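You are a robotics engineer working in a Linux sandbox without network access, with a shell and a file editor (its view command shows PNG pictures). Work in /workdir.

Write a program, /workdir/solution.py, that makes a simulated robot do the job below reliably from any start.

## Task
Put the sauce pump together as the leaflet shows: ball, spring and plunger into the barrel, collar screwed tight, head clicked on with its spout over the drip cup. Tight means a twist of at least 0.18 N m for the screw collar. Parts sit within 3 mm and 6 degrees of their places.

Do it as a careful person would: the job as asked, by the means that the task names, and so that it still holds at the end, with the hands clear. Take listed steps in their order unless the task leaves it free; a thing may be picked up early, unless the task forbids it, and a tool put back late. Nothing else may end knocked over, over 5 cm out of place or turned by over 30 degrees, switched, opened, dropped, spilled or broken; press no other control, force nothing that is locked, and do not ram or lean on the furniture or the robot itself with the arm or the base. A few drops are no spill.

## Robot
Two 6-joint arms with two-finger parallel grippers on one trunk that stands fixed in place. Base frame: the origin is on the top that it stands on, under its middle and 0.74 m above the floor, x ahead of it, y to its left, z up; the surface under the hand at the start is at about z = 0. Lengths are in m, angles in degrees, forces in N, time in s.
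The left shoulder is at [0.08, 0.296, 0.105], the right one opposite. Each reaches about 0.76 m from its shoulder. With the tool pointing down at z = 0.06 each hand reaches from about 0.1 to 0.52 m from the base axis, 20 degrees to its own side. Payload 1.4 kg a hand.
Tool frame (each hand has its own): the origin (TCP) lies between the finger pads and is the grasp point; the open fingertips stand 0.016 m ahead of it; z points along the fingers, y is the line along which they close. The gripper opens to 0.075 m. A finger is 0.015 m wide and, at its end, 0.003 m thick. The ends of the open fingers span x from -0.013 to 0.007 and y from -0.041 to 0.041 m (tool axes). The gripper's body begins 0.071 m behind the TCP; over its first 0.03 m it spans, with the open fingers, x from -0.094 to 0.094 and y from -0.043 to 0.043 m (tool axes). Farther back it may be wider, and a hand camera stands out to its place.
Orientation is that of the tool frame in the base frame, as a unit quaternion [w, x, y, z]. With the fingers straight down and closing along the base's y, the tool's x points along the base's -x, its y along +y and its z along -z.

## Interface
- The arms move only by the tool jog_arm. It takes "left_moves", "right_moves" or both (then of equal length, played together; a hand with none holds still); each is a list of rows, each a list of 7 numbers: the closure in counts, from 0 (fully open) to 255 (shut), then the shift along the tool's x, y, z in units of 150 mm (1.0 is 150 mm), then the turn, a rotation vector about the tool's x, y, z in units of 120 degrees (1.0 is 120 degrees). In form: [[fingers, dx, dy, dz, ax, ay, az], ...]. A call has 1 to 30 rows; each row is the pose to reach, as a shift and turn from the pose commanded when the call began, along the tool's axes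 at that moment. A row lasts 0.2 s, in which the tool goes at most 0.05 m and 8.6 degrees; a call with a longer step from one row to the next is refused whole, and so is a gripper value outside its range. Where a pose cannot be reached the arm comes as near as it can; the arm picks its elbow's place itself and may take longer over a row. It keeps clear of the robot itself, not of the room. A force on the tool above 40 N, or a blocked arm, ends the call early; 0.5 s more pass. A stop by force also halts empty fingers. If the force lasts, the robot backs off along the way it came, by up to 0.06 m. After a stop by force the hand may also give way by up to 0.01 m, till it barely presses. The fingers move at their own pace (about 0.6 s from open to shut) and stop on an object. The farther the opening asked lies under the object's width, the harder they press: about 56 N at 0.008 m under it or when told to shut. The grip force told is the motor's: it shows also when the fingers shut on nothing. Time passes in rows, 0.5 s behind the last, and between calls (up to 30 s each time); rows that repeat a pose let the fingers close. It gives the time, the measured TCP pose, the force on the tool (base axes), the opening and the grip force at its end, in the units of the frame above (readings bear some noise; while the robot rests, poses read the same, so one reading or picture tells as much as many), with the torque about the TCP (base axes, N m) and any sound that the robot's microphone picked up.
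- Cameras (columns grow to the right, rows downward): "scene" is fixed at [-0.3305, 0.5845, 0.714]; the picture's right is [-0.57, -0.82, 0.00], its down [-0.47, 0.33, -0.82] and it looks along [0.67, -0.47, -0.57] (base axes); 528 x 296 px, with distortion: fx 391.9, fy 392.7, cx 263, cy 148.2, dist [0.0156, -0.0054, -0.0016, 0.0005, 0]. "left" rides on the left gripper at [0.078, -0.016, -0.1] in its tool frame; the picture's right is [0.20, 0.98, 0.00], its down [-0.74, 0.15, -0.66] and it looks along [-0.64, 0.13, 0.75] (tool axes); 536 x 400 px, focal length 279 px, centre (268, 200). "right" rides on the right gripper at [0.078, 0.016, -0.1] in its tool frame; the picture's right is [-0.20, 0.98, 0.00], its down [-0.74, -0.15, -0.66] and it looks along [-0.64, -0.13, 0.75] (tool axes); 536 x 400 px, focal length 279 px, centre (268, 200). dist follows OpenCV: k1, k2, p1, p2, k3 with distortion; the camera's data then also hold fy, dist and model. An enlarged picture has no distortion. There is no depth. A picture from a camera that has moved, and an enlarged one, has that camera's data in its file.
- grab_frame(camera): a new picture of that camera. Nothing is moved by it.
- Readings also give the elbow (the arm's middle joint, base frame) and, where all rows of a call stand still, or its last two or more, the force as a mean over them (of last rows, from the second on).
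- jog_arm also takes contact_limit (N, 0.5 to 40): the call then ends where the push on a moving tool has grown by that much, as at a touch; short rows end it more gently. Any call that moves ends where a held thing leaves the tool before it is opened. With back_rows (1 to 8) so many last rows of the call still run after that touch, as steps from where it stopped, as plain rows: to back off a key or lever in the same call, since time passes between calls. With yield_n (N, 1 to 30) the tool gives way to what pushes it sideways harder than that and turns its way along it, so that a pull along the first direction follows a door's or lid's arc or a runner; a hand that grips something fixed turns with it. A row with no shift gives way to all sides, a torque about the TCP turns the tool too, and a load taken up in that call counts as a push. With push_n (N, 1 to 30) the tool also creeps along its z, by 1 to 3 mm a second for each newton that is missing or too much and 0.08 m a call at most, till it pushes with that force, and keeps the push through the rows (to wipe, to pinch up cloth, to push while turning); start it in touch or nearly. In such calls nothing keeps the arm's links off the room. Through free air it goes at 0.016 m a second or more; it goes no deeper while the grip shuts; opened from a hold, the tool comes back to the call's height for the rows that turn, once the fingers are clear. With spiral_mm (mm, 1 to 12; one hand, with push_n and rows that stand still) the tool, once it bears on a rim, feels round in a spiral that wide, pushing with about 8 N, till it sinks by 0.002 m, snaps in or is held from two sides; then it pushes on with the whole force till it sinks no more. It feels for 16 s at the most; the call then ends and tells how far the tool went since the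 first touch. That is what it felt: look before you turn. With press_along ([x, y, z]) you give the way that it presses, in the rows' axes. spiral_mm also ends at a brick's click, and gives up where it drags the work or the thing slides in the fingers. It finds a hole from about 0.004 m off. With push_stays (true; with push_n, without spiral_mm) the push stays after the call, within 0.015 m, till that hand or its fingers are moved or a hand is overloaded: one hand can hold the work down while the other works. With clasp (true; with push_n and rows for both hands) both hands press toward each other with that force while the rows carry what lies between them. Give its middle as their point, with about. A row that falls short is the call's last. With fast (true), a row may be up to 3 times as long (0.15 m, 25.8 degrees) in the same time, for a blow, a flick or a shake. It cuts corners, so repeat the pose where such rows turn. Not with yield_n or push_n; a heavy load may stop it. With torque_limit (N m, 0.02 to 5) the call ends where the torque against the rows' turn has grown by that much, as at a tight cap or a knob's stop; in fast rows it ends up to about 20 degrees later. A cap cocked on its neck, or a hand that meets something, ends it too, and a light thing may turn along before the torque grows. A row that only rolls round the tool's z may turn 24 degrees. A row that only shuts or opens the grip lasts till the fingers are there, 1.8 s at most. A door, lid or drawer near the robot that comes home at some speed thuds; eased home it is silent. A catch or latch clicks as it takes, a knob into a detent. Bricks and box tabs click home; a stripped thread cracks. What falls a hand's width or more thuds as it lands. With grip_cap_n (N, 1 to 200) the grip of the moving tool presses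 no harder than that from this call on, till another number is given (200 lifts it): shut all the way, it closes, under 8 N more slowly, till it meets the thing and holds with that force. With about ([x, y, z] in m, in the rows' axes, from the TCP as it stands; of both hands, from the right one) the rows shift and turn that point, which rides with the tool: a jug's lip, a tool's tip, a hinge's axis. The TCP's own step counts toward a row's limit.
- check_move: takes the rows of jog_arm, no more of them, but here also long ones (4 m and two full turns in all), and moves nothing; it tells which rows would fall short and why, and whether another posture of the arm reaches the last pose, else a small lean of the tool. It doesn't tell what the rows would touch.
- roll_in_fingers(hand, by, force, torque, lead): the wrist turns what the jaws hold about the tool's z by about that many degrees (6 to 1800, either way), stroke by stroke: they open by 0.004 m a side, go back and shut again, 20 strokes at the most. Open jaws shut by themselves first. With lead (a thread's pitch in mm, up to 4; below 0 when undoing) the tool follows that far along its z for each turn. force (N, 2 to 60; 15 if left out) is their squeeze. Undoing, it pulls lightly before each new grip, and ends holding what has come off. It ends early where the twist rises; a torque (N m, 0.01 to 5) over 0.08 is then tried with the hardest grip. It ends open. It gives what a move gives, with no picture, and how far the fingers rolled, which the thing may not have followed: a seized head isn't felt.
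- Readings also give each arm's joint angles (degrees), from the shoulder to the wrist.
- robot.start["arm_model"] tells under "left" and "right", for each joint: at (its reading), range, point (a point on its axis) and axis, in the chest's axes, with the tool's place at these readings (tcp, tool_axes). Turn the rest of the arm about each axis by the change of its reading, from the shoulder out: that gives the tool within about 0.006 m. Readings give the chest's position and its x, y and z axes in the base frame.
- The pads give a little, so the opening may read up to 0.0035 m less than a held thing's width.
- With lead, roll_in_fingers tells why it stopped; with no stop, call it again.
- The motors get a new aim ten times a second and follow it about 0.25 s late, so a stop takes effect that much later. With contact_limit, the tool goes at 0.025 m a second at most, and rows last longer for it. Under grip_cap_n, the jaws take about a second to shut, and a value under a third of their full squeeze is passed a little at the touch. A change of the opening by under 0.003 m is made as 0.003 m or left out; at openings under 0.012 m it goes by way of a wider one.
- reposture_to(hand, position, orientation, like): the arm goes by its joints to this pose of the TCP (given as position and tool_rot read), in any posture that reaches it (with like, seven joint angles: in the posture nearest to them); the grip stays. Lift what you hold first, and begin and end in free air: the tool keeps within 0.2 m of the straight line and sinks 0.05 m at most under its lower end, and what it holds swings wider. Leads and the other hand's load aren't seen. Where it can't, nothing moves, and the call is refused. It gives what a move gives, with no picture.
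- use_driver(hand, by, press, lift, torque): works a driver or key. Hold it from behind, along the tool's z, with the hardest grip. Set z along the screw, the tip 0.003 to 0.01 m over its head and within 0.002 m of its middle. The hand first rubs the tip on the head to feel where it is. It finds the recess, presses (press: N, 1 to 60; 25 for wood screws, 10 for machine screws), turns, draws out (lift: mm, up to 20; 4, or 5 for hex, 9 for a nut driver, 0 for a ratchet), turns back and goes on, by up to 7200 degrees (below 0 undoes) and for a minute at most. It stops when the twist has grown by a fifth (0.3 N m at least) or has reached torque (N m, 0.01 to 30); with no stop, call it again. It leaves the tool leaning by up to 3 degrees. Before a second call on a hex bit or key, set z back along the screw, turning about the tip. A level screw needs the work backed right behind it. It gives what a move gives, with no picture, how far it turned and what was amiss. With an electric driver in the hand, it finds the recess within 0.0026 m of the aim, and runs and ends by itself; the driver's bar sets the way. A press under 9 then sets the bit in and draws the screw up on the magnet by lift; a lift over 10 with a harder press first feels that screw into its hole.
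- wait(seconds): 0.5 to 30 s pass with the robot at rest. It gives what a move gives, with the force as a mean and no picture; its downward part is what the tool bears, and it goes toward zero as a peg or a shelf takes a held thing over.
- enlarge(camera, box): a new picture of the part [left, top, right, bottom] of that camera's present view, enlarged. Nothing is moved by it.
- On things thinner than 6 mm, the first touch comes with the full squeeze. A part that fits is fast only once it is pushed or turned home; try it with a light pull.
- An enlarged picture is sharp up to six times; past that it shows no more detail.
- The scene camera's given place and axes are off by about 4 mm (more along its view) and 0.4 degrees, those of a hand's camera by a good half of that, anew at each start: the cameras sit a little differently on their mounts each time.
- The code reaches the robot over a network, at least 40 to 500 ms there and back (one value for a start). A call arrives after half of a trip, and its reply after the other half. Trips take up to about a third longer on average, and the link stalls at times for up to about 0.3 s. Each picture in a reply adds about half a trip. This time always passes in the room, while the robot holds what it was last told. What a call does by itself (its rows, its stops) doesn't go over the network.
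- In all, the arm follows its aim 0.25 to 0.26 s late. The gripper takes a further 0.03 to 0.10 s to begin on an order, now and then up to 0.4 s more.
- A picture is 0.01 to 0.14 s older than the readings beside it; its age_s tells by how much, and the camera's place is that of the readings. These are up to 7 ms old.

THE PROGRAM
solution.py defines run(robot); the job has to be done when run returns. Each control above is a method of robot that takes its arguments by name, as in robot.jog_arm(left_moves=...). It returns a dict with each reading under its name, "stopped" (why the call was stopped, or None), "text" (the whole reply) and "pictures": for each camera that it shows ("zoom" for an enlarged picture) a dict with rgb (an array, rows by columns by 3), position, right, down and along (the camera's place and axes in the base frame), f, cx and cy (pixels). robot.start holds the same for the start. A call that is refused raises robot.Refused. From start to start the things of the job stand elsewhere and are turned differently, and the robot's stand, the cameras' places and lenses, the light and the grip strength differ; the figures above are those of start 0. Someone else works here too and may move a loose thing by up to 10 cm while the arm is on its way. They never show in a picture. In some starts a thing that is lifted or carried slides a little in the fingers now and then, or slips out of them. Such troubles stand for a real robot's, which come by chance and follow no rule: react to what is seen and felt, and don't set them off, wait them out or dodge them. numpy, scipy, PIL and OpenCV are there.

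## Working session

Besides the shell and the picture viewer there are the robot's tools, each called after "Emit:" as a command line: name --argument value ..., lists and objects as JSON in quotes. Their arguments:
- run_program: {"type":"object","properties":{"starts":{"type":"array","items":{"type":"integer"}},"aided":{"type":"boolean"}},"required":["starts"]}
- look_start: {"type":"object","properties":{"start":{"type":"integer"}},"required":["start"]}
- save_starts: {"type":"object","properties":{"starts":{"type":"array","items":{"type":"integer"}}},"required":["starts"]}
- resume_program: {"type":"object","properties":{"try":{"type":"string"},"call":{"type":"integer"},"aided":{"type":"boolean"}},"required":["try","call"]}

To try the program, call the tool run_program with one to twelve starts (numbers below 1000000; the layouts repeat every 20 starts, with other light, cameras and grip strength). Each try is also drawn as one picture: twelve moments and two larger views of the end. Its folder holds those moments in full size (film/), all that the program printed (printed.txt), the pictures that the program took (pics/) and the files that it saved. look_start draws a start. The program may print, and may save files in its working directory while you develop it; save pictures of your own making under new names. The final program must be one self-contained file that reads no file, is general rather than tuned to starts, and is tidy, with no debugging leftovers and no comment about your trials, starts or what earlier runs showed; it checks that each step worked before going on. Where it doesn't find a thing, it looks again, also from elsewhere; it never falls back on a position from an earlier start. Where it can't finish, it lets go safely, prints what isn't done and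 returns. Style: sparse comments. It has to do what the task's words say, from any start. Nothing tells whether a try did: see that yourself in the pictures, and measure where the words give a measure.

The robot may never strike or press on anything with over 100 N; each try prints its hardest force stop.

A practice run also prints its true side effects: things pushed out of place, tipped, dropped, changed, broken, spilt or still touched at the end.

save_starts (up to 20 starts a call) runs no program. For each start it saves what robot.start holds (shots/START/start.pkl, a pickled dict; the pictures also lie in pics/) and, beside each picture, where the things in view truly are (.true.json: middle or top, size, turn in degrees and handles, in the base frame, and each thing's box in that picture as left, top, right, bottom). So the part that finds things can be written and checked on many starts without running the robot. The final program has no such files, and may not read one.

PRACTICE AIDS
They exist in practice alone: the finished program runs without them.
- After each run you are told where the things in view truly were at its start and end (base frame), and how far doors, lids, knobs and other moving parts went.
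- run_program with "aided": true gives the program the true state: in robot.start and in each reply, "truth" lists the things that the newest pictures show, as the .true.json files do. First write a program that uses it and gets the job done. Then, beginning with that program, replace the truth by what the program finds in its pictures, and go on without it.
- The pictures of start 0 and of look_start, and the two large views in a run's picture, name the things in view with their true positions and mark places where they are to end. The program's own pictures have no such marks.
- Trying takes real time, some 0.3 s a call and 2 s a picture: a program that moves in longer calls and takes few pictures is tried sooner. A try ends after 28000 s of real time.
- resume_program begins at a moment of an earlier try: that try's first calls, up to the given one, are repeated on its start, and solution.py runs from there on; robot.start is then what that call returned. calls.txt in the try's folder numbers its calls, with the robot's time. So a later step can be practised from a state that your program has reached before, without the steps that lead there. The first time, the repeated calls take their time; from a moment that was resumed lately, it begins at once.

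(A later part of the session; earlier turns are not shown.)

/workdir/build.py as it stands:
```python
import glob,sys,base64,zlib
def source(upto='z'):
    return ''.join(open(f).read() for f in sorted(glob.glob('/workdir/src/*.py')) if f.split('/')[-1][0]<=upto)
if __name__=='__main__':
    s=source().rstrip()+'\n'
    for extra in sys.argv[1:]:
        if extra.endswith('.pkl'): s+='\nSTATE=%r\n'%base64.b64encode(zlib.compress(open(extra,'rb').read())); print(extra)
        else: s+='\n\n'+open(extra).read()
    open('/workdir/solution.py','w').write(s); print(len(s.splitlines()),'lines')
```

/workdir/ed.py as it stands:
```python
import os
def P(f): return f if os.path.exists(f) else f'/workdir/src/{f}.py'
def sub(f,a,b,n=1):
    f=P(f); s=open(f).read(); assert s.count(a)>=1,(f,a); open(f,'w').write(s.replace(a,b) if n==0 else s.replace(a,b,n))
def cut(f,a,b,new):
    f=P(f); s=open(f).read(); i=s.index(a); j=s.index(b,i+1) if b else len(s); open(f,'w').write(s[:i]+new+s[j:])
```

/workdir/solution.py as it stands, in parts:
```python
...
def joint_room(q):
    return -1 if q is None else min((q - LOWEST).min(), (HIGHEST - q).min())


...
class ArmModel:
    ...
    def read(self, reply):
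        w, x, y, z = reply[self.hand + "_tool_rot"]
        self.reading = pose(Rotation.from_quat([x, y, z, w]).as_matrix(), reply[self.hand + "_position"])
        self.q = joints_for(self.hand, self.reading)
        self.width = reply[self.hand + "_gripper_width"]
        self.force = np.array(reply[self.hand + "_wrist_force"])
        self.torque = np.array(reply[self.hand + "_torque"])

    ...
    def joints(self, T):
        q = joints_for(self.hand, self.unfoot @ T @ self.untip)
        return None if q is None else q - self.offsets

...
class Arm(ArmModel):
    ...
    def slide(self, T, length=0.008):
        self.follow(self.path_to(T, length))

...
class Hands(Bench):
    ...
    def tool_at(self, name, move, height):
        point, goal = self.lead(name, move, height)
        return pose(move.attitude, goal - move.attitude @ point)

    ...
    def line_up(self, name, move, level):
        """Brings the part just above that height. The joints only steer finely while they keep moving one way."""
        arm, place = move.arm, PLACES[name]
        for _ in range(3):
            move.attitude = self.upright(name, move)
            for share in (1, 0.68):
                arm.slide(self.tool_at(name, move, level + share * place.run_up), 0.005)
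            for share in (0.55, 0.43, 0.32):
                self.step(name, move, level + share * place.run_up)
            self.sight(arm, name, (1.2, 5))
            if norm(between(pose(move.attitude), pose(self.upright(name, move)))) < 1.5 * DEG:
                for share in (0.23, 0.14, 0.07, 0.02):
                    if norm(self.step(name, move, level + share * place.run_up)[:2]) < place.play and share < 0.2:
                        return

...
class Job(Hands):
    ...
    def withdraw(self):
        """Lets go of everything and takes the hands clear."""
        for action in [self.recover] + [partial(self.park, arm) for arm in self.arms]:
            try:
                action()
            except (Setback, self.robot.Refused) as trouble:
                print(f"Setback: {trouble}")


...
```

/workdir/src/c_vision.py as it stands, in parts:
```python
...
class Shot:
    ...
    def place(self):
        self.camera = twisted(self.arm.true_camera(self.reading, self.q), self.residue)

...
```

```bash
cd /workdir && python3 - <<'E'
from ed import *
sub('i_job','''            for share in (1, 0.68):
                arm.slide(self.tool_at(name, move, level + share * place.run_up), 0.005)
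''','''            for share in (1, 0.68):
                T = self.tool_at(name, move, level + share * place.run_up)
                if joint_room(arm.joints(T)) > 0:
                    arm.slide(T, 0.005)
''')
sub('j_run','[self.recover] + [partial','[self.recover] * 3 + [partial')
E
python3 build.py && cat > u61.py <<'E'
import ast,re,collections
s=open('solution.py').read(); t=ast.parse(s); words=collections.Counter(re.findall(r'[A-Za-z_]\w*',s))
defs=set()
for n in ast.walk(t):
    if isinstance(n,(ast.FunctionDef,ast.ClassDef)): defs.add(n.name)
    if isinstance(n,ast.Name) and isinstance(n.ctx,ast.Store): defs.add(n.id)
    if isinstance(n,ast.Attribute) and isinstance(n.ctx,ast.Store): defs.add(n.attr)
    if isinstance(n,ast.alias): defs.add(n.asname or n.name)
    if isinstance(n,ast.arg): defs.add(n.arg)
print('once',[d for d in defs if words[d]<2])
loads={n.attr for n in ast.walk(t) if isinstance(n,ast.Attribute) and isinstance(n.ctx,ast.Load)}
print('attr never read',{n.attr for n in ast.walk(t) if isinstance(n,ast.Attribute) and isinstance(n.ctx,ast.Store)}-loads)
for f in ast.walk(t):
    if isinstance(f,ast.FunctionDef):
        st={n.id for n in ast.walk(f) if isinstance(n,ast.Name) and isinstance(n.ctx,ast.Store)}|{a.arg for a in f.args.args}; ld={n.id for n in ast.walk(f) if isinstance(n,ast.Name) and isinstance(n.ctx,ast.Load)}
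        if st-ld-{'_','self'}: print(f.name,st-ld-{'_','self'})
print('long',[(i+1,len(l)) for i,l in enumerate(s.splitlines()) if len(l)>130])
print('blank runs',len(re.findall(r'\n\n\n\n',s)))
E
python3 u61.py; cat src/c_vision.py
```

```text
2213 lines
once []
attr never read set()
confirm {'shots'}
long []
blank runs 0
# ---------------------------------------------------------------- pictures

def ramp(x, low, high):
    return np.clip((x - low) / (high - low), 0, 1)


class Image:
    """One picture of a shot, as log brightness relative to the table's grey."""
    DIRECTIONS = 8

    def __init__(self, shot, picture):
        self.shot, self.f = shot, float(picture["f"])
        self.centre = np.array([picture["cx"], picture["cy"]]) - 0.5
        self.log = cv2.GaussianBlur(np.log(np.asarray(picture["rgb"], np.float32) + 25), (0, 0), 0.7)
        self.size = np.array(self.log.shape[1::-1])
        self.cache, self.open, self.unexplained = {}, None, 1

    def project(self, points):
        local = (points - self.shot.camera[:3, 3]) @ self.shot.camera[:3, :3]
        return self.centre + self.f * local[..., :2] / np.maximum(local[..., 2:], 1e-3)

    def contains(self, points, border=4):
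        pixels = self.project(points)
        return ((pixels > border) & (pixels < self.size - 1 - border)).all(-1)

    def rays(self, cell):
        u, v = np.meshgrid(*(np.arange(cell / 2, n, cell) - c for n, c in zip(self.size, self.centre + 0.5)))
        return np.dstack([u / self.f, v / self.f, np.ones_like(u)]) @ self.shot.camera[:3, :3].T

    def open_view(self):
        """1 where the robot does not block the view."""
        if self.open is None:
            rays, eye = self.rays(4), self.shot.camera[:3, 3]
            blocked = hidden(eye, eye + 0.6 * rays.reshape(-1, 3), self.shot.robot_bodies(), 2 * MM)
            blocked = cv2.dilate(blocked.reshape(rays.shape[:2]).astype(np.uint8), np.ones((2, 2)))
            self.open = 1 - cv2.resize(blocked, tuple(self.size), interpolation=cv2.INTER_NEAREST)
        return self.open

    def ignore(self, bodies):
        """Leaves what these bodies explain out of the evidence. Of flat solids that is only the rim."""
        self.cache, self.unexplained = {}, np.ones(self.size[::-1], np.uint8)
        for shape, T in bodies:
            for solid in shape.solids:
                points = apply(T, solid.corners)
                if apply(inv(self.shot.camera), points)[:, 2].min() > 0.01:
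                    hull = cv2.convexHull(self.project(points).astype(np.int32))
                    cv2.polylines(self.unexplained, [hull], True, 0, 4)
                    if points[:, 2].max() > 13 * MM:
                        cv2.fillConvexPoly(self.unexplained, hull, 0)
                    else:
                        top = points[points[:, 2] > points[:, 2].mean()]
                        cv2.polylines(self.unexplained, [cv2.convexHull(self.project(top).astype(np.int32))], True, 0, 4)

    def edge_strength(self):
        gx, gy = (cv2.Sobel(self.log, cv2.CV_32F, *order, scale=0.25) for order in ((1, 0), (0, 1)))
        gx, gy = (np.dstack([g.mean(2), 2 * (g - g.mean(2, keepdims=True))]) for g in (gx, gy))
        xx, yy, xy = (gx * gx).sum(2), (gy * gy).sum(2), (gx * gy).sum(2)
        power = np.hypot(xx - yy, 2 * xy)
        return power / (power + 0.07 ** 2), np.arctan2(2 * xy, xx - yy) / 2 + np.pi / 2

    def colour_share(self, colour):
        r, g, b = (self.log - self.shot.arm.grey).transpose(2, 0, 1)
        if colour == "busy":
            return ramp(cv2.GaussianBlur(self.edge_strength()[0], (0, 0), 2.5), 0.25, 0.7) * ramp(abs(r - g), 0.4, 0.25)
        return {"wood": ramp(r - b, 0.15, 0.35) * ramp(r - g, 0.5, 0.35),
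                "paper": ramp(r - b, 0.03, 0.12) * ramp(g, -0.3, -0.1),
                "dark": ramp(g, -0.15, -0.55) * ramp(abs(r - g), 0.35, 0.2) * ramp(r - b, 0.4, 0.2),
                "clear": ramp(b - r, 0.04, 0.14) * ramp(g, -0.4, -0.2),
                "blue": ramp(b - r, 0.35, 0.7) * ramp(b - g, 0.1, 0.3),
                "teal": ramp(g - r, 0.15, 0.4) * ramp(b - g, 0.35, 0.2),
                "red": ramp(r - g, 0.45, 0.75) * ramp(g - b, 0.35, 0.2),
                "orange": ramp(r - g, 0.25, 0.45) * ramp(g - b, 0.15, 0.35)}[colour]

    def layer(self, kind, level):
        """Evidence for edges by direction, or for a colour, in cells of 2**level pixels."""
        if (kind, level) not in self.cache:
            cell, free = 2 ** level, self.open_view() * self.unexplained

            def shrink(a, pool):
                a = cv2.dilate(a, np.ones((cell, cell)), anchor=(0, 0)) if pool else cv2.blur(a, (cell, cell), anchor=(0, 0))
                return a[::cell, ::cell]

            seen = shrink(free.astype(np.float32), False)
            if kind == "seen":
                layers = [seen]
            elif kind == "edges":
                strength, angle = self.edge_strength()
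                layers = []
                for k in range(self.DIRECTIONS):
                    off = abs(wrap(angle - k * np.pi / self.DIRECTIONS, np.pi))
                    pooled = shrink((strength * free * ramp(off, 26 * DEG, 12 * DEG)).astype(np.float32), True)
                    pooled = cv2.GaussianBlur(pooled, (0, 0), 0.7) - 0.7 * cv2.GaussianBlur(pooled, (0, 0), 4)
                    layers.append(pooled * seen)
            else:
                layers = [shrink((self.colour_share(kind) * free).astype(np.float32), False) - 0.6 * seen]
            self.cache[kind, level] = np.pad(np.array(layers, np.float16), ((0, 0), (1, 1), (1, 1)))
        return self.cache[kind, level]

    def sample(self, kind, level, local, channel=0):
        layer, cell = self.layer(kind, level), 2 ** level
        scale = np.float32(self.f / cell) / np.maximum(local[:, 2], 0.01)
        u, v = (np.clip(local[:, i] * scale + np.float32((self.centre[i] + 0.5) / cell + 1), 0, layer.shape[2 - i] - 1)
                for i in (0, 1))
        return layer[channel, v.astype(np.int32), u.astype(np.int32)].sum(1, dtype=np.float32)

    def evidence(self, shape, poses, blur, edges):
        """For each pose: the sums of edge and of colour evidence, and of how much of each is in view."""
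        T = (inv(self.shot.camera) @ poses).astype(np.float32)
        middle = T[:, :3, :3] @ shape.middle + T[:, :3, 3]
        slack = shape.radius + middle[:, 2:] * self.size / 2 / self.f
        off = middle[:, :2] - middle[:, 2:] * (self.size / 2 - self.centre) / self.f
        near = (abs(off) < slack).all(1) & (middle[:, 2] > 0.03) & (norm(middle, axis=1) < 0.48)
        sums = np.zeros((4, len(poses)), np.float32)
        if near.any() and len(edges):
            R, origin = T[near, :3, :3], T[near, :3, 3:]
            level = int(np.clip(np.log2(blur * self.f / np.median(middle[near, 2])).round(), 0, 5))
            P, D = R @ edges[:, :3].T + origin, R @ edges[:, 3:6].T
            side = np.cross(D, P, axis=1)
            P += side * (edges[:, 6] / (norm(side, axis=1, keepdims=True) + np.float32(1e-9)))
            direction = np.rint(np.arctan2(side[:, 0], -side[:, 1]) * np.float32(self.DIRECTIONS / np.pi))
            sums[0, near] = self.sample("edges", level, P, direction.astype(np.int32) % self.DIRECTIONS) / len(edges)
            sums[1, near] = self.sample("seen", level, P) / len(edges)
            if len(shape.spots):
                P = R @ shape.spots.T.astype(np.float32) + origin
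                sums[2, near] = self.sample(shape.colour, level, P) / len(shape.spots)
                sums[3, near] = self.sample("seen", level, P) / len(shape.spots)
        return sums

    def visible_edges(self, shape, T, bodies):
        """The edge samples of a shape that this picture should show."""
        eye = self.shot.camera[:3, 3]
        spacing = max(5 * norm(apply(T, shape.middle) - eye) / self.f, 1.2 * MM)
        edges = shape.edges[:max(40, int(len(shape.edges) * Shape.SPACING * MM / spacing))]
        edges = edges[self.contains(outline(edges, T, eye)[0])]
        points = outline(edges, T, eye)[0]
        keep = ~hidden(eye, points, self.shot.robot_bodies(), 1.5 * MM)
        keep[keep] = ~hidden(eye, points[keep], bodies, -0.35 * MM)
        return edges[keep]

    def find_edges(self, edges, T, reach):
        """For each sample: its point, its normal, the way to the best edge nearby, its clarity, the pixel size."""
        points, along, normal = outline(edges, T, self.shot.camera[:3, 3])
        pixel = 1e-4 / norm(self.project(points + 1e-4 * normal) - self.project(points), axis=1)
        pixel = np.maximum(pixel, 0.1 * MM)
        width = np.maximum(reach / pixel, 1.2)
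        half = int(min(2.2 * width.max(), 60)) + 2
        steps = np.arange(-half - 2, half + 3)
        profile = 0
        for side in (-1.2, 0, 1.2):
            offsets = steps[:, None] * normal[:, None] + side * along[:, None]
            at = self.project(points[:, None] + offsets * pixel[:, None, None]).astype(np.float32)
            profile = profile + cv2.remap(self.log, at, None, cv2.INTER_LINEAR, borderMode=cv2.BORDER_REPLICATE) / 3
        slope = profile[:, 2:] - profile[:, :-2]
        grey = slope.mean(2, keepdims=True)
        strength = np.sqrt(grey[..., 0] ** 2 + 4 * ((slope - grey) ** 2).sum(2))
        inner, steps = strength[:, 1:-1], steps[2:-2]
        merit = ((inner >= strength[:, :-2]) & (inner >= strength[:, 2:])) * inner / (inner + 0.1)
        best = (merit * np.exp(-0.5 * (steps / width[:, None]) ** 2)).argmax(1)
        a, b, c = (strength[np.arange(len(best)), best + i] for i in range(3))
        way = steps[best] + np.clip(0.5 * (a - c) / np.minimum(a - 2 * b + c, -1e-6), -0.5, 0.5)
        return points, normal, way * pixel, b * b / (b * b + 0.05 ** 2), pixel


class Match:
    """A thing's edge samples against one picture."""

    def __init__(self, image, edges, T, reach):
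        self.points, self.normal, self.way, clarity, pixel = image.find_edges(edges, T, reach)
        noise = np.hypot(0.7 * pixel, 0.3 * MM)
        self.weight, self.scale = clarity / (1.5 * noise) ** 2, np.maximum(reach / 2.5, noise)
        self.tally = np.array([(clarity * (abs(self.way) < 1.3 * noise)) @ edges[:, 7], edges[:, 7].sum()])

    def slopes(self, pivot):
        return np.c_[self.normal, np.cross(self.points - pivot, self.normal)]


def robust_step(prior, moved, terms):
    """The step that best meets the terms (unknowns, slopes, match), and what is then known of it."""
    step = np.zeros(len(moved))
    for _ in range(4):
        H, g = prior.copy(), -prior @ moved
        for at, J, match in terms:
            weighted = J.T * (match.weight / (1 + ((match.way - J @ step[at]) / match.scale) ** 2) ** 2)
            H[np.ix_(at, at)] += weighted @ J
            g[at] += weighted @ match.way
        step = np.linalg.solve(H, g)
    return step, H


class Doubt:
    """How far a thing's pose may be off: a step along given axes about a point of it, and a spin."""

    def __init__(self, step, spin=0.01, axes=np.eye(3), pivot=None):
        self.deviation, self.axes, self.pivot = np.r_[step, spin * DEG], axes, pivot

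    def frame(self, shape, T):
        return pose(self.axes, apply(T, shape.middle if self.pivot is None else self.pivot))

    def moved(self, shape, T, steps):
        frame = self.frame(shape, T)
        return frame @ twisted(np.eye(4), steps[..., :6]) @ inv(frame) @ T @ pose(rot(steps[..., 6:] * UP))

    def knowledge(self, shape, T):
        lever = np.cross(self.axes.T, T[:3, 3] - self.frame(shape, T)[:3, 3]).T
        root = np.block([[self.axes, lever, np.zeros((3, 1))], [np.zeros((3, 3)), self.axes, T[:3, 2:3]]]) * self.deviation
        return inv(root @ root.T)


def outline(edges, T, eye):
    """Points, directions and normals of edge samples as seen from the eye."""
    points, along = apply(T, edges[:, :3]), edges[:, 3:6] @ T[:3, :3].T
    normal = np.cross(along, points - eye)
    distance = norm(normal, axis=1, keepdims=True) + 1e-9
    normal, radius = normal / distance, edges[:, 6:7]
    return points + normal * radius / np.sqrt(np.maximum(1 - (radius / distance) ** 2, 0.5)), along, normal


class Shot:
    """What one hand's camera saw from one place."""
    knowledge = np.diag(spread(0.4, 0.4, 0.12, 0.12) ** -2)

    def __init__(self, arm, other, picture):
        self.arm, self.q, self.width = arm, arm.q, arm.width
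        self.other_bodies = other.bodies() + link_bodies(arm.frames(arm.q))[:2]
        axes = Rotation.from_matrix(np.c_[picture["right"], picture["down"], picture["along"]])
        self.reading = pose(axes.as_matrix(), picture["position"])
        self.residue = np.zeros(6)
        self.images = [Image(self, picture)]
        self.place()

    def place(self):
        self.camera = twisted(self.arm.true_camera(self.reading, self.q), self.residue)

    def tool(self):
        return self.camera @ inv(self.arm.mount)

    def robot_bodies(self):
        return hand_bodies(self.arm.hand, self.tool(), self.width) + self.other_bodies


def likeness(images, shape, poses, blur, count=60):
    """How well each of the poses explains the images; poses may be a function of the image."""
    edges, edges_seen, colour, colour_seen = sum(
        image.evidence(shape, poses(image) if callable(poses) else poses, blur, shape.plain[:count]) for image in images)
    slack = 0.25 * min(len(images), 4)
    return edges / (edges_seen + slack) + 0.4 * colour / (colour_seen + slack)


def climb(merit, deviation, blurs, rng, count=300):
    """Cross-entropy search for the step with the greatest merit(steps, blur)."""
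    mean, covariance = np.zeros(len(deviation)), np.diag(deviation ** 2)
    for blur in blurs:
        steps = rng.multivariate_normal(mean, covariance, count)
        steps[0] = mean
        merits = merit(steps, blur) - 0.002 * ((steps / deviation) ** 2).sum(1)
        elite = steps[np.argsort(-merits)[:count // 12]]
        mean, covariance = elite.mean(0), np.cov(elite.T) * 1.2 + 0.1 * covariance
    return mean
```

```bash
cd /workdir && python3 build.py && python3 -c "import solution" && mkdir -p bak/r032 && cp src/*.py solution.py bak/r032/ && grep -n -i "truth\|open(\|pickle\|start [0-9]" solution.py
```

```text
2213 lines
```

Emit:
run_program --starts '[100,101,102,103,104,105,106,107]'

```text
start 100: the program ran to its end; ended at 1399 s after 705 calls; force stops 0; side effects: none; picture: runs/032_start100/film.png
truly, at the start (base frame, m): sauce pump jar middle [0.219, 0.043, 0.054], turned -82.0 degrees; square pump lid middle [0.259, 0.253, 0.026], turned -89.0 degrees; pump barrel middle [0.416, 0.245, 0.069], turned -85.0 degrees; valve ball middle [0.395, -0.14, 0.027], turned -90.0 degrees; pump spring middle [0.428, -0.012, 0.011], turned -10.0 degrees; pump plunger middle [0.366, 0.298, 0.078], turned -89.0 degrees; portion ring middle [0.413, -0.224, 0.015], turned -140.0 degrees; drip cup middle [0.243, -0.1, 0.024], turned -90.0 degrees; screw collar middle [0.32, -0.098, 0.027], turned -90.0 degrees; spout head middle [0.259, -0.214, 0.016], turned 140.0 degrees; left pump board middle [0.307, 0.254, 0.02], turned -89.0 degrees; sauce pump leaflet middle [0.567, 0.309, 0.133], turned -88.0 degrees; right pump board middle [0.315, -0.14, 0.016], turned -90.0 degrees; napkin middle [0.399, -0.529, 0.021], its own corners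 [[0.52, -0.515, 0.001], [0.462, -0.596, 0.001], [0.266, -0.547, 0.001], [0.421, -0.435, 0.015]], 26% lying open
truly, at the end (base frame, m): sauce pump jar middle [0.219, 0.043, 0.054], turned -82.0 degrees; square pump lid middle [0.256, 0.048, 0.117], turned -82.0 degrees; pump barrel middle [0.257, 0.047, 0.088], turned -126.0 degrees; valve ball middle [0.257, 0.047, 0.042], turned -77.0 degrees; pump spring middle [0.257, 0.046, 0.07], turned 152.0 degrees; pump plunger middle [0.257, 0.047, 0.157], turned -143.0 degrees; portion ring middle [0.256, 0.047, 0.161], turned -79.0 degrees; drip cup middle [0.155, 0.033, 0.021], turned -155.0 degrees; screw collar middle [0.256, 0.048, 0.137], turned -76.0 degrees; spout head middle [0.212, 0.041, 0.212], turned -82.0 degrees; left pump board middle [0.307, 0.254, 0.02], turned -89.0 degrees; right pump board middle [0.315, -0.14, 0.016], turned -90.0 degrees; napkin middle [0.399, -0.529, 0.021], its own corners [[0.52, -0.515, 0.001], [0.462, -0.596, 0.001], [0.266, -0.547, 0.001], [0.421, -0.435, 0.015]], 26% lying open; sauce pump leaflet middle [0.567, 0.309, 0.133], turned -88.0 degrees
Setback: the lid is not where it was
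Setback: no clear way for the right arm
Setback: no clear way for the right arm
Setback: no clear way for the right arm
Setback: no clear way for the right arm
Setback: no clear way for the right arm
Setback: no clear way for the right arm
Setback: no clear way for the right arm
Giving up: the head could not be put in its place
Not done: head

start 101: the program ran to its end; ended at 3657 s after 1357 calls; force stops 0; side effects: none; picture: runs/032_start101/film.png
truly, at the start (base frame, m): sauce pump jar middle [0.28, -0.059, 0.054], turned -97.0 degrees; square pump lid middle [0.195, 0.163, 0.026], turned -9.0 degrees; pump barrel middle [0.41, 0.295, 0.017], turned -171.0 degrees; valve ball middle [0.395, -0.25, 0.027], turned -95.0 degrees; pump spring middle [0.462, -0.239, 0.011], turned 80.0 degrees; pump plunger middle [0.36, 0.182, 0.078], turned -89.0 degrees; portion ring middle [0.422, -0.337, 0.012], turned 6.0 degrees; drip cup middle [0.197, -0.185, 0.022], turned -175.0 degrees; screw collar middle [0.312, -0.22, 0.027], turned 90.0 degrees; spout head middle [0.287, -0.286, 0.022], turned -95.0 degrees; right pump board middle [0.315, -0.243, 0.016], turned -95.0 degrees; left pump board middle [0.3, 0.139, 0.02], turned -89.0 degrees; sauce pump leaflet middle [0.585, 0.181, 0.133], turned -93.0 degrees; napkin middle [0.399, -0.629, 0.021], its own corners [[0.52, -0.615, 0.001], [0.462, -0.696, 0.001], [0.266, -0.647, 0.001], [0.421, -0.535, 0.015]], 26% lying open
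truly, at the end (base frame, m): sauce pump jar middle [0.28, -0.059, 0.054], turned -97.0 degrees; square pump lid middle [0.318, -0.064, 0.117], turned -8.0 degrees; pump plunger middle [0.319, -0.063, 0.157], turned -115.0 degrees; portion ring middle [0.318, -0.063, 0.161], turned 75.0 degrees; drip cup middle [0.197, -0.185, 0.022], turned -175.0 degrees; screw collar middle [0.318, -0.064, 0.137], turned 103.0 degrees; spout head middle [0.339, -0.222, 0.025], turned 97.0 degrees; right pump board middle [0.315, -0.243, 0.016], turned -95.0 degrees; left pump board middle [0.3, 0.139, 0.02], turned -89.0 degrees; sauce pump leaflet middle [0.585, 0.181, 0.133], turned -93.0 degrees; napkin middle [0.399, -0.629, 0.021], its own corners [[0.52, -0.615, 0.001], [0.462, -0.696, 0.001], [0.266, -0.647, 0.001], [0.421, -0.535, 0.015]], 26% lying open
Setback: the right arm fell short: stopped in row 7 (right hand): the held thing left the tool; the commanded pose is now the measured one
Setback: the head is nowhere to be seen
Setback: no grasp serves for the head
Setback: the head is nowhere to be seen
Setback: the head is nowhere to be seen
Setback: the head is not where it was
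Setback: no grasp serves for the head
Giving up: the head could not be put in its place
Not done: head, cup

start 102: the program ran to its end; ended at 1390 s after 732 calls; force stops 0; side effects: none; picture: runs/032_start102/film.png
truly, at the start (base frame, m): sauce pump jar middle [0.285, 0.071, 0.054], turned -90.0 degrees; square pump lid middle [0.222, 0.23, 0.026], turned -40.0 degrees; pump barrel middle [0.423, 0.273, 0.069], turned -81.0 degrees; valve ball middle [0.395, -0.14, 0.027], turned -90.0 degrees; pump spring middle [0.399, -0.177, 0.039], turned 73.0 degrees; pump plunger middle [0.375, 0.282, 0.078], turned -90.0 degrees; portion ring middle [0.217, -0.154, 0.015], turned -81.0 degrees; drip cup middle [0.392, -0.048, 0.022], turned 179.0 degrees; screw collar middle [0.32, -0.098, 0.027], turned -90.0 degrees; spout head middle [0.293, -0.212, 0.016], turned -150.0 degrees; left pump board middle [0.315, 0.24, 0.02], turned -90.0 degrees; right pump board middle [0.315, -0.14, 0.016], turned -90.0 degrees; sauce pump leaflet middle [0.583, 0.328, 0.133], turned -91.0 degrees; napkin middle [0.399, -0.529, 0.021], its own corners [[0.52, -0.515, 0.001], [0.462, -0.596, 0.001], [0.266, -0.547, 0.001], [0.421, -0.435, 0.015]], 26% lying open
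truly, at the end (base frame, m): sauce pump jar middle [0.285, 0.071, 0.054], turned -90.0 degrees; square pump lid middle [0.323, 0.071, 0.117], turned -91.0 degrees; pump barrel middle [0.323, 0.071, 0.088], turned -119.0 degrees; valve ball middle [0.323, 0.071, 0.042], turned -100.0 degrees; pump spring middle [0.323, 0.07, 0.07], turned 94.0 degrees; drip cup middle [0.221, 0.072, 0.021], turned 136.0 degrees; screw collar middle [0.323, 0.071, 0.137], turned -92.0 degrees; spout head middle [0.278, 0.071, 0.212], turned -90.0 degrees; left pump board middle [0.315, 0.24, 0.02], turned -90.0 degrees; right pump board middle [0.315, -0.14, 0.016], turned -90.0 degrees; napkin middle [0.399, -0.529, 0.021], its own corners [[0.52, -0.515, 0.001], [0.462, -0.596, 0.001], [0.266, -0.547, 0.001], [0.421, -0.435, 0.015]], 26% lying open; sauce pump leaflet middle [0.583, 0.328, 0.133], turned -91.0 degrees
Setback: the left arm fell short: stopped in row 4 (left hand): the held thing left the tool; the commanded pose is now the measured one
The pump is together.

start 103: the program ran to its end; ended at 1142 s after 652 calls; force stops 0; side effects: none; picture: runs/032_start103/film.png
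truly, at the start (base frame, m): sauce pump jar middle [0.28, -0.057, 0.054], turned -97.0 degrees; square pump lid middle [0.221, 0.124, 0.026], turned 150.0 degrees; pump barrel middle [0.375, 0.098, 0.071], turned -90.0 degrees; valve ball middle [0.395, -0.24, 0.027], turned -90.0 degrees; pump spring middle [0.413, -0.107, 0.011], turned 1.0 degrees; pump plunger middle [0.375, 0.182, 0.078], turned -90.0 degrees; portion ring middle [0.433, -0.326, 0.011], turned 116.0 degrees; drip cup middle [0.191, -0.215, 0.021], turned 76.0 degrees; screw collar middle [0.32, -0.198, 0.027], turned -90.0 degrees; spout head middle [0.29, -0.285, 0.022], turned -90.0 degrees; right pump board middle [0.315, -0.24, 0.016], turned -90.0 degrees; left pump board middle [0.315, 0.14, 0.02], turned -90.0 degrees; sauce pump leaflet middle [0.596, 0.196, 0.133], turned -91.0 degrees; napkin middle [0.399, -0.629, 0.021], its own corners [[0.52, -0.615, 0.001], [0.462, -0.696, 0.001], [0.266, -0.647, 0.001], [0.421, -0.535, 0.015]], 26% lying open
truly, at the end (base frame, m): sauce pump jar middle [0.28, -0.057, 0.054], turned -97.0 degrees; square pump lid middle [0.317, -0.062, 0.117], turned 82.0 degrees; pump barrel middle [0.318, -0.062, 0.088], turned -99.0 degrees; valve ball middle [0.318, -0.062, 0.042], turned -89.0 degrees; pump spring middle [0.318, -0.061, 0.07], turned 121.0 degrees; portion ring middle [0.317, -0.062, 0.161], turned -176.0 degrees; drip cup middle [0.217, -0.05, 0.021], turned 143.0 degrees; screw collar middle [0.317, -0.062, 0.137], turned -81.0 degrees; spout head middle [0.274, -0.055, 0.212], turned -98.0 degrees; right pump board middle [0.315, -0.24, 0.016], turned -90.0 degrees; left pump board middle [0.315, 0.14, 0.02], turned -90.0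 degrees; sauce pump leaflet middle [0.596, 0.196, 0.133], turned -91.0 degrees; napkin middle [0.399, -0.629, 0.021], its own corners [[0.52, -0.615, 0.001], [0.462, -0.696, 0.001], [0.266, -0.647, 0.001], [0.421, -0.535, 0.015]], 26% lying open
The pump is together.

start 104: the program ran to its end; ended at 1107 s after 675 calls; force stops 0; side effects: none; picture: runs/032_start104/film.png
truly, at the start (base frame, m): sauce pump jar middle [0.242, -0.048, 0.054], turned -89.0 degrees; square pump lid middle [0.189, 0.174, 0.025], turned 82.0 degrees; pump barrel middle [0.319, 0.113, 0.069], turned -157.0 degrees; valve ball middle [0.397, -0.245, 0.027], turned -96.0 degrees; pump spring middle [0.464, -0.399, 0.011], turned -93.0 degrees; pump plunger middle [0.375, 0.182, 0.078], turned -90.0 degrees; portion ring middle [0.437, -0.181, 0.015], turned -27.0 degrees; drip cup middle [0.25, -0.19, 0.024], turned -96.0 degrees; screw collar middle [0.37, -0.182, 0.027], turned -40.0 degrees; spout head middle [0.288, -0.279, 0.022], turned -96.0 degrees; right pump board middle [0.318, -0.237, 0.016], turned -96.0 degrees; sauce pump leaflet middle [0.563, 0.241, 0.133], turned -87.0 degrees; left pump board middle [0.315, 0.14, 0.02], turned -90.0 degrees; napkin middle [0.399, -0.629, 0.021], its own corners [[0.52, -0.615, 0.001], [0.462, -0.696, 0.001], [0.266, -0.647, 0.001], [0.421, -0.535, 0.015]], 26% lying open
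truly, at the end (base frame, m): sauce pump jar middle [0.242, -0.048, 0.054], turned -89.0 degrees; square pump lid middle [0.28, -0.047, 0.117], turned 91.0 degrees; pump barrel middle [0.28, -0.046, 0.088], turned -172.0 degrees; valve ball middle [0.28, -0.046, 0.042], turned -39.0 degrees; pump spring middle [0.279, -0.046, 0.07], turned -1.0 degrees; drip cup middle [0.178, -0.049, 0.021], turned -100.0 degrees; screw collar middle [0.28, -0.047, 0.137], turned -23.0 degrees; right pump board middle [0.318, -0.237, 0.016], turned -96.0 degrees; left pump board middle [0.315, 0.14, 0.02], turned -90.0 degrees; sauce pump leaflet middle [0.563, 0.241, 0.133], turned -87.0 degrees; napkin middle [0.399, -0.629, 0.021], its own corners [[0.52, -0.615, 0.001], [0.462, -0.696, 0.001], [0.266, -0.647, 0.001], [0.421, -0.535, 0.015]], 26% lying open
The pump is together.

start 105: the program ran to its end; ended at 1542 s after 744 calls; force stops 0; side effects: none; picture: runs/032_start105/film.png
truly, at the start (base frame, m): sauce pump jar middle [0.207, 0.05, 0.054], turned -95.0 degrees; square pump lid middle [0.197, 0.212, 0.026], turned -110.0 degrees; pump barrel middle [0.355, 0.387, 0.017], turned 173.0 degrees; valve ball middle [0.395, -0.14, 0.027], turned -90.0 degrees; pump spring middle [0.424, -0.078, 0.039], turned -52.0 degrees; pump plunger middle [0.378, 0.278, 0.078], turned -93.0 degrees; portion ring middle [0.408, -0.233, 0.012], turned 75.0 degrees; drip cup middle [0.191, -0.086, 0.022], turned -19.0 degrees; screw collar middle [0.331, -0.165, 0.027], turned -8.0 degrees; spout head middle [0.221, -0.176, 0.016], turned 77.0 degrees; left pump board middle [0.316, 0.239, 0.02], turned -93.0 degrees; sauce pump leaflet middle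 [0.586, 0.308, 0.133], turned -85.0 degrees; right pump board middle [0.315, -0.14, 0.016], turned -90.0 degrees; napkin middle [0.399, -0.529, 0.021], its own corners [[0.52, -0.515, 0.001], [0.462, -0.596, 0.001], [0.266, -0.547, 0.001], [0.421, -0.435, 0.015]], 26% lying open
truly, at the end (base frame, m): sauce pump jar middle [0.207, 0.05, 0.054], turned -95.0 degrees; square pump lid middle [0.245, 0.047, 0.117], turned -96.0 degrees; pump barrel middle [0.244, 0.046, 0.088], turned -31.0 degrees; valve ball middle [0.244, 0.046, 0.042], turned -48.0 degrees; pump spring middle [0.244, 0.046, 0.07], turned -5.0 degrees; pump plunger middle [0.244, 0.046, 0.157], turned -139.0 degrees; portion ring middle [0.244, 0.046, 0.161], turned -160.0 degrees; drip cup middle [0.143, 0.055, 0.021], turned -162.0 degrees; screw collar middle [0.245, 0.047, 0.137], turned -9.0 degrees; spout head middle [0.2, 0.051, 0.212], turned -96.0 degrees; left pump board middle [0.316, 0.239, 0.02], turned -93.0 degrees; right pump board middle [0.315, -0.14, 0.016], turned -90.0 degrees; napkin middle [0.399, -0.529, 0.021], its own corners [[0.52, -0.515, 0.001], [0.462, -0.596, 0.001], [0.266, -0.547, 0.001], [0.421, -0.435, 0.015]], 26% lying open; sauce pump leaflet middle [0.586, 0.308, 0.133], turned -85.0 degrees
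Setback: no clear way for the right arm
The pump is together.

start 106: the program ran to its end; ended at 1196 s after 721 calls; force stops 0; side effects: none; picture: runs/032_start106/film.png
truly, at the start (base frame, m): sauce pump jar middle [0.304, 0.016, 0.054], turned -91.0 degrees; square pump lid middle [0.252, 0.227, 0.026], turned -98.0 degrees; pump barrel middle [0.392, 0.337, 0.017], turned -4.0 degrees; valve ball middle [0.399, -0.207, 0.027], turned -90.0 degrees; pump spring middle [0.44, -0.091, 0.03], turned 168.0 degrees; pump plunger middle [0.355, 0.229, 0.078], turned -92.0 degrees; portion ring middle [0.388, -0.267, 0.015], turned -166.0 degrees; drip cup middle [0.247, -0.167, 0.024], turned -90.0 degrees; screw collar middle [0.324, -0.165, 0.027], turned -90.0 degrees; spout head middle [0.294, -0.252, 0.022], turned -90.0 degrees; sauce pump leaflet middle [0.546, 0.295, 0.133], turned -87.0 degrees; right pump board middle [0.319, -0.207, 0.016], turned -90.0 degrees; left pump board middle [0.293, 0.189, 0.02], turned -92.0 degrees; napkin middle [0.399, -0.579, 0.021], its own corners [[0.52, -0.565, 0.001], [0.462, -0.646, 0.001], [0.266, -0.597, 0.001], [0.421, -0.485, 0.015]], 26% lying open
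truly, at the end (base frame, m): sauce pump jar middle [0.304, 0.016, 0.054], turned -91.0 degrees; square pump lid middle [0.342, 0.016, 0.117], turned -91.0 degrees; pump barrel middle [0.342, 0.016, 0.088], turned -119.0 degrees; valve ball middle [0.342, 0.016, 0.042], turned -168.0 degrees; pump spring middle [0.343, 0.016, 0.07], turned -179.0 degrees; drip cup middle [0.24, 0.017, 0.021], turned -81.0 degrees; screw collar middle [0.342, 0.016, 0.137], turned -85.0 degrees; spout head middle [0.298, 0.017, 0.212], turned -92.0 degrees; right pump board middle [0.319, -0.207, 0.016], turned -90.0 degrees; left pump board middle [0.293, 0.189, 0.02], turned -92.0 degrees; sauce pump leaflet middle [0.546, 0.295, 0.133], turned -87.0 degrees; napkin middle [0.399, -0.579, 0.021], its own corners [[0.52, -0.565, 0.001], [0.462, -0.646, 0.001], [0.266, -0.597, 0.001], [0.421, -0.485, 0.015]], 26% lying open
The pump is together.

start 107: the program ran to its end; ended at 1280 s after 698 calls; force stops 0; side effects: none; picture: runs/032_start107/film.png
truly, at the start (base frame, m): sauce pump jar middle [0.214, -0.012, 0.054], turned 87.0 degrees; square pump lid middle [0.188, 0.138, 0.025], turned -12.0 degrees; pump barrel middle [0.331, 0.145, 0.071], turned -92.0 degrees; pump spring middle [0.391, -0.287, 0.03], turned 175.0 degrees; pump plunger middle [0.335, 0.229, 0.078], turned -92.0 degrees; portion ring middle [0.319, -0.285, 0.011], turned 126.0 degrees; drip cup middle [0.177, -0.154, 0.024], turned 116.0 degrees; screw collar middle [0.27, -0.148, 0.027], turned -90.0 degrees; spout head middle [0.24, -0.235, 0.022], turned -90.0 degrees; sauce pump leaflet middle [0.529, 0.255, 0.133], turned -90.0 degrees; left pump board middle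 [0.273, 0.19, 0.02], turned -92.0 degrees; right pump board middle [0.265, -0.19, 0.016], turned -90.0 degrees; napkin middle [0.349, -0.579, 0.021], its own corners [[0.47, -0.565, 0.001], [0.412, -0.646, 0.001], [0.216, -0.597, 0.001], [0.371, -0.485, 0.015]], 26% lying open
truly, at the end (base frame, m): sauce pump jar middle [0.214, -0.011, 0.054], turned 87.0 degrees; square pump lid middle [0.176, -0.009, 0.117], turned -3.0 degrees; pump barrel middle [0.176, -0.008, 0.088], turned -120.0 degrees; valve ball middle [0.176, -0.008, 0.042], turned -7.0 degrees; pump spring middle [0.175, -0.008, 0.07], turned -109.0 degrees; pump plunger middle [0.176, -0.008, 0.157], turned -154.0 degrees; portion ring middle [0.175, -0.008, 0.161], turned -121.0 degrees; drip cup middle [0.278, -0.016, 0.021], turned -3.0 degrees; screw collar middle [0.176, -0.009, 0.137], turned -61.0 degrees; spout head middle [0.221, -0.011, 0.212], turned 87.0 degrees; left pump board middle [0.273, 0.19, 0.02], turned -92.0 degrees; right pump board middle [0.265, -0.19, 0.016], turned -90.0 degrees; sauce pump leaflet middle [0.529, 0.255, 0.133], turned -90.0 degrees; napkin middle [0.349, -0.579, 0.021], its own corners [[0.47, -0.565, 0.001], [0.412, -0.646, 0.001], [0.216, -0.597, 0.001], [0.371, -0.485, 0.015]], 26% lying open
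Setback: the fingers do not get round the cup
The pump is together.
```

View /workdir/runs/032_start101/film.png

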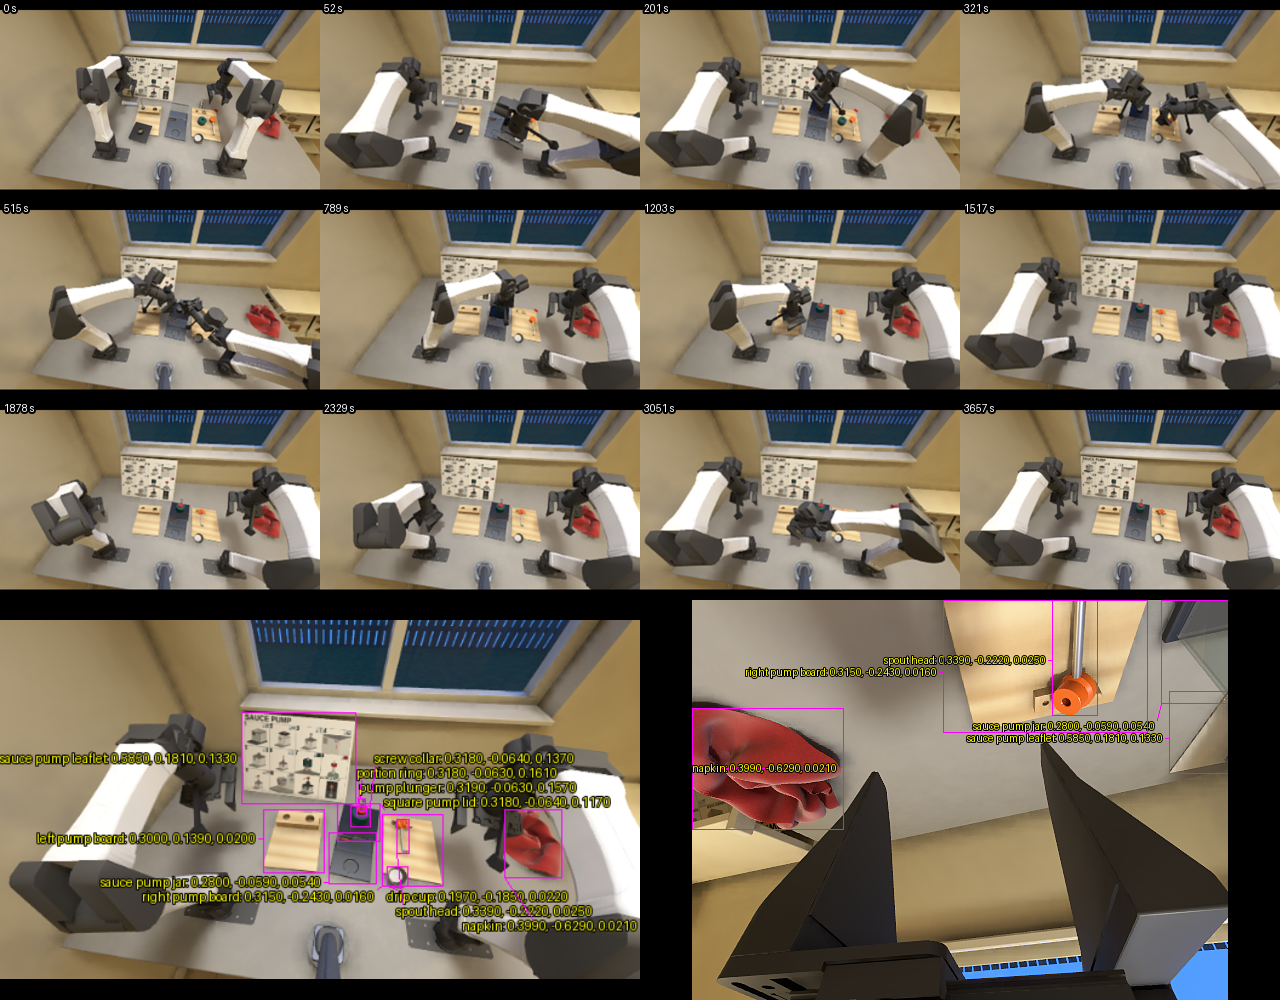

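```bash
cd /workdir; ls runs/032_start101 runs/032_start101/film; ls runs/032_start101/pics | wc -l; grep -n "left the tool" runs/032_start101/calls.txt | cut -c1-250; sed -n '575,600p' runs/032_start101/calls.txt | cut -c1-150; tail -5 runs/032_start100/calls.txt | cut -c1-200
```

```text
runs/032_start101:
calls.txt
film
film.png
pics
printed.txt
solution.py

runs/032_start101/film:
00_0s.png
01_52s.png
02_201s.png
03_321s.png
04_515s.png
05_789s.png
06_1203s.png
07_1517s.png
08_1878s.png
09_2329s.png
10_3051s.png
11_3657s.png
1084
575 1069.3 s enlarge
576 1070.3 s grab_frame
577 1070.8 s enlarge
578 1079.7 s jog_arm
579 1084.4 s jog_arm
580 1085.8 s jog_arm
581 1086.2 s grab_frame
582 1086.7 s enlarge
583 1089.2 s jog_arm
584 1090.4 s jog_arm
585 1091.5 s jog_arm
586 1092.5 s jog_arm
587 1093.6 s jog_arm
588 1094.7 s jog_arm
589 1096.1 s jog_arm
590 1099.3 s jog_arm
591 1102.1 s jog_arm
592 1103.4 s jog_arm
593 1104.6 s jog_arm
594 1106.3 s jog_arm
595 1108.3 s jog_arm
596 1110.7 s jog_arm
597 1112.1 s jog_arm
598 1115.7 s jog_arm
599 1116.1 s grab_frame
600 1121.2 s jog_arm
701 1330.4 s enlarge
702 1366.0 s jog_arm
703 1390.9 s jog_arm
704 1397.0 s jog_arm
705 1398.5 s jog_arm
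```

```bash
cd /workdir && ls runs/032_start101/pics | sed -n '395,460p' | tr '\n' ' '; awk '$1>=598 && $1<=680 {printf "%s:%s ", $1, substr($4,1,1)}' runs/032_start101/calls.txt; cat runs/032_start101/pics/$(ls runs/032_start101/pics | grep json | sed -n 210p)
```

```text
1295_right.json 1295_right.png 1296_zoom.json 1296_zoom.png 1298_right.json 1298_right.png 129_zoom.json 129_zoom.png 1300_right.json 1300_right.png 1303_left.json 1303_left.png 1304_left.json 1304_left.png 1306_left.json 1306_left.png 1308_left.json 1308_left.png 1309_zoom.json 1309_zoom.png 1312_right.json 1312_right.png 1313_zoom.json 1313_zoom.png 1316_right.json 1316_right.png 1317_zoom.json 1317_zoom.png 1319_right.json 1319_right.png 1320_zoom.json 1320_zoom.png 1322_right.json 1322_right.png 1323_zoom.json 1323_zoom.png 1325_right.json 1325_right.png 1326_zoom.json 1326_zoom.png 1329_left.json 1329_left.png 1330_zoom.json 1330_zoom.png 1334_right.json 1334_right.png 1335_zoom.json 1335_zoom.png 1337_right.json 1337_right.png 1342_left.json 1342_left.png 1344_left.json 1344_left.png 1345_zoom.json 1345_zoom.png 1348_right.json 1348_right.png 1349_zoom.json 1349_zoom.png 1352_left.json 1352_left.png 1353_zoom.json 1353_zoom.png 1355_left.json 1355_left.png 598:j 599:g 600:j 601:g 602:j 603:g 604:e 605:j 606:g 607:e 608:j 609:g 610:e 611:j 612:g 613:e 614:j 615:g 616:e 617:j 618:g 619:e 620:j 621:g 622:j 623:g 624:j 625:g 626:j 627:j 628:g 629:j 630:g 631:j 632:j 633:g 634:j 635:j 636:g 637:j 638:g 639:j 640:j 641:g 642:j 643:g 644:e 645:j 646:g 647:j 648:g 649:j 650:j 651:g 652:g 653:j 654:g 655:j 656:g 657:j 658:j 659:g 660:e 661:j 662:g 663:e 664:j 665:g 666:e 667:j 668:g 669:e 670:j 671:g 672:e 673:j 674:g 675:e 676:j 677:g 678:j 679:g 680:j {"position": [0.2929, -0.1932, 0.1722], "right": [0.6876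, 0.7244, 0.0483], "down": [0.4064, -0.4392, 0.8011], "along": [0.6017, -0.5313, -0.5965], "f": 279.4, "cx": 268.0, "cy": 200.0, "age_s": 0.03}
```

```bash
cd /workdir && python3 - <<'E'
import cv2,glob,numpy as np
ims=[]
for i in (582,599,601,604,607,610,613,616,619,644,1345,1349):
    f=glob.glob(f'runs/032_start101/pics/{i}_*.png')[0]; im=cv2.resize(cv2.imread(f),(400,300))[::-1,::-1].copy(); cv2.putText(im,f.split('/')[-1],(5,20),0,.6,(0,255,255),2); ims.append(im)
cv2.imwrite('v/a.png',np.vstack([np.hstack(ims[i:i+4]) for i in range(0,12,4)]))
E
```

```text
Traceback (most recent call last):
  File "<stdin>", line 4, in <module>
IndexError: list index out of range
```

View /workdir/v/a.png

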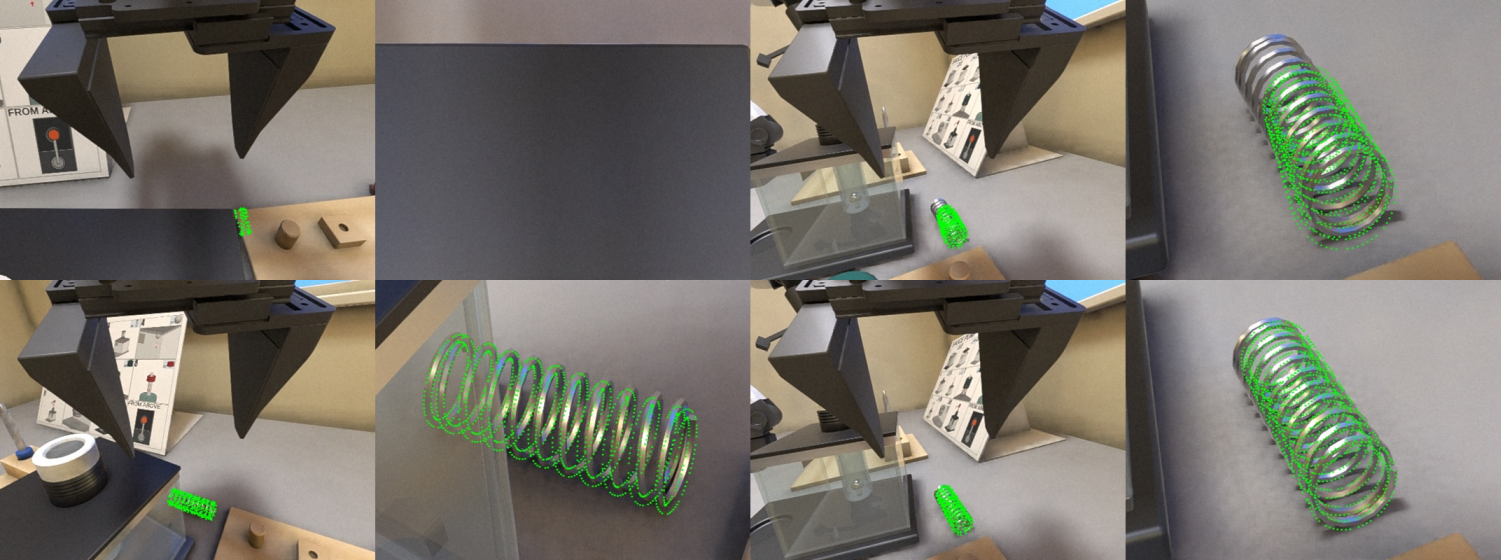

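```bash
cd /workdir && cat > pm.py <<'E'
import cv2,glob,sys,os,numpy as np
run=sys.argv[1]; fs={int(os.path.basename(f).split('_')[0]):f for f in glob.glob(f'runs/{run}/pics/*.png')}; ims=[]
for a in sys.argv[2:]:
    i=min(fs,key=lambda k:abs(k-int(a))); im=cv2.resize(cv2.imread(fs[i]),(400,300))[::-1,::-1].copy(); cv2.putText(im,fs[i].split('/')[-1],(5,20),0,.6,(0,255,255),2); ims.append(im)
while len(ims)%4: ims.append(ims[0]*0)
cv2.imwrite('v/a.png',np.vstack([np.hstack(ims[i:i+4]) for i in range(0,len(ims),4)]))
E
ls runs/032_start101/pics | grep png | sort -n | awk -F_ '$1>570 && $1<680' | tr '\n' ' '; python3 pm.py 032_start101 583 600 602 605 608 611 614 617 620 645 1345 1349
```

```text
571_zoom.png 572_right.png 577_right.png 578_zoom.png 590_right.png 591_zoom.png 592_left.png 593_zoom.png 599_right.png 600_zoom.png 601_left.png 602_zoom.png 621_left.png 622_zoom.png 623_right.png 624_zoom.png 629_right.png 630_zoom.png 647_right.png 649_right.png 651_right.png 652_zoom.png 654_right.png 655_zoom.png 658_right.png 659_zoom.png 661_right.png 662_zoom.png 664_right.png 665_zoom.png 667_right.png 668_zoom.png 670_right.png 672_right.png 674_right.png 677_left.png 
```

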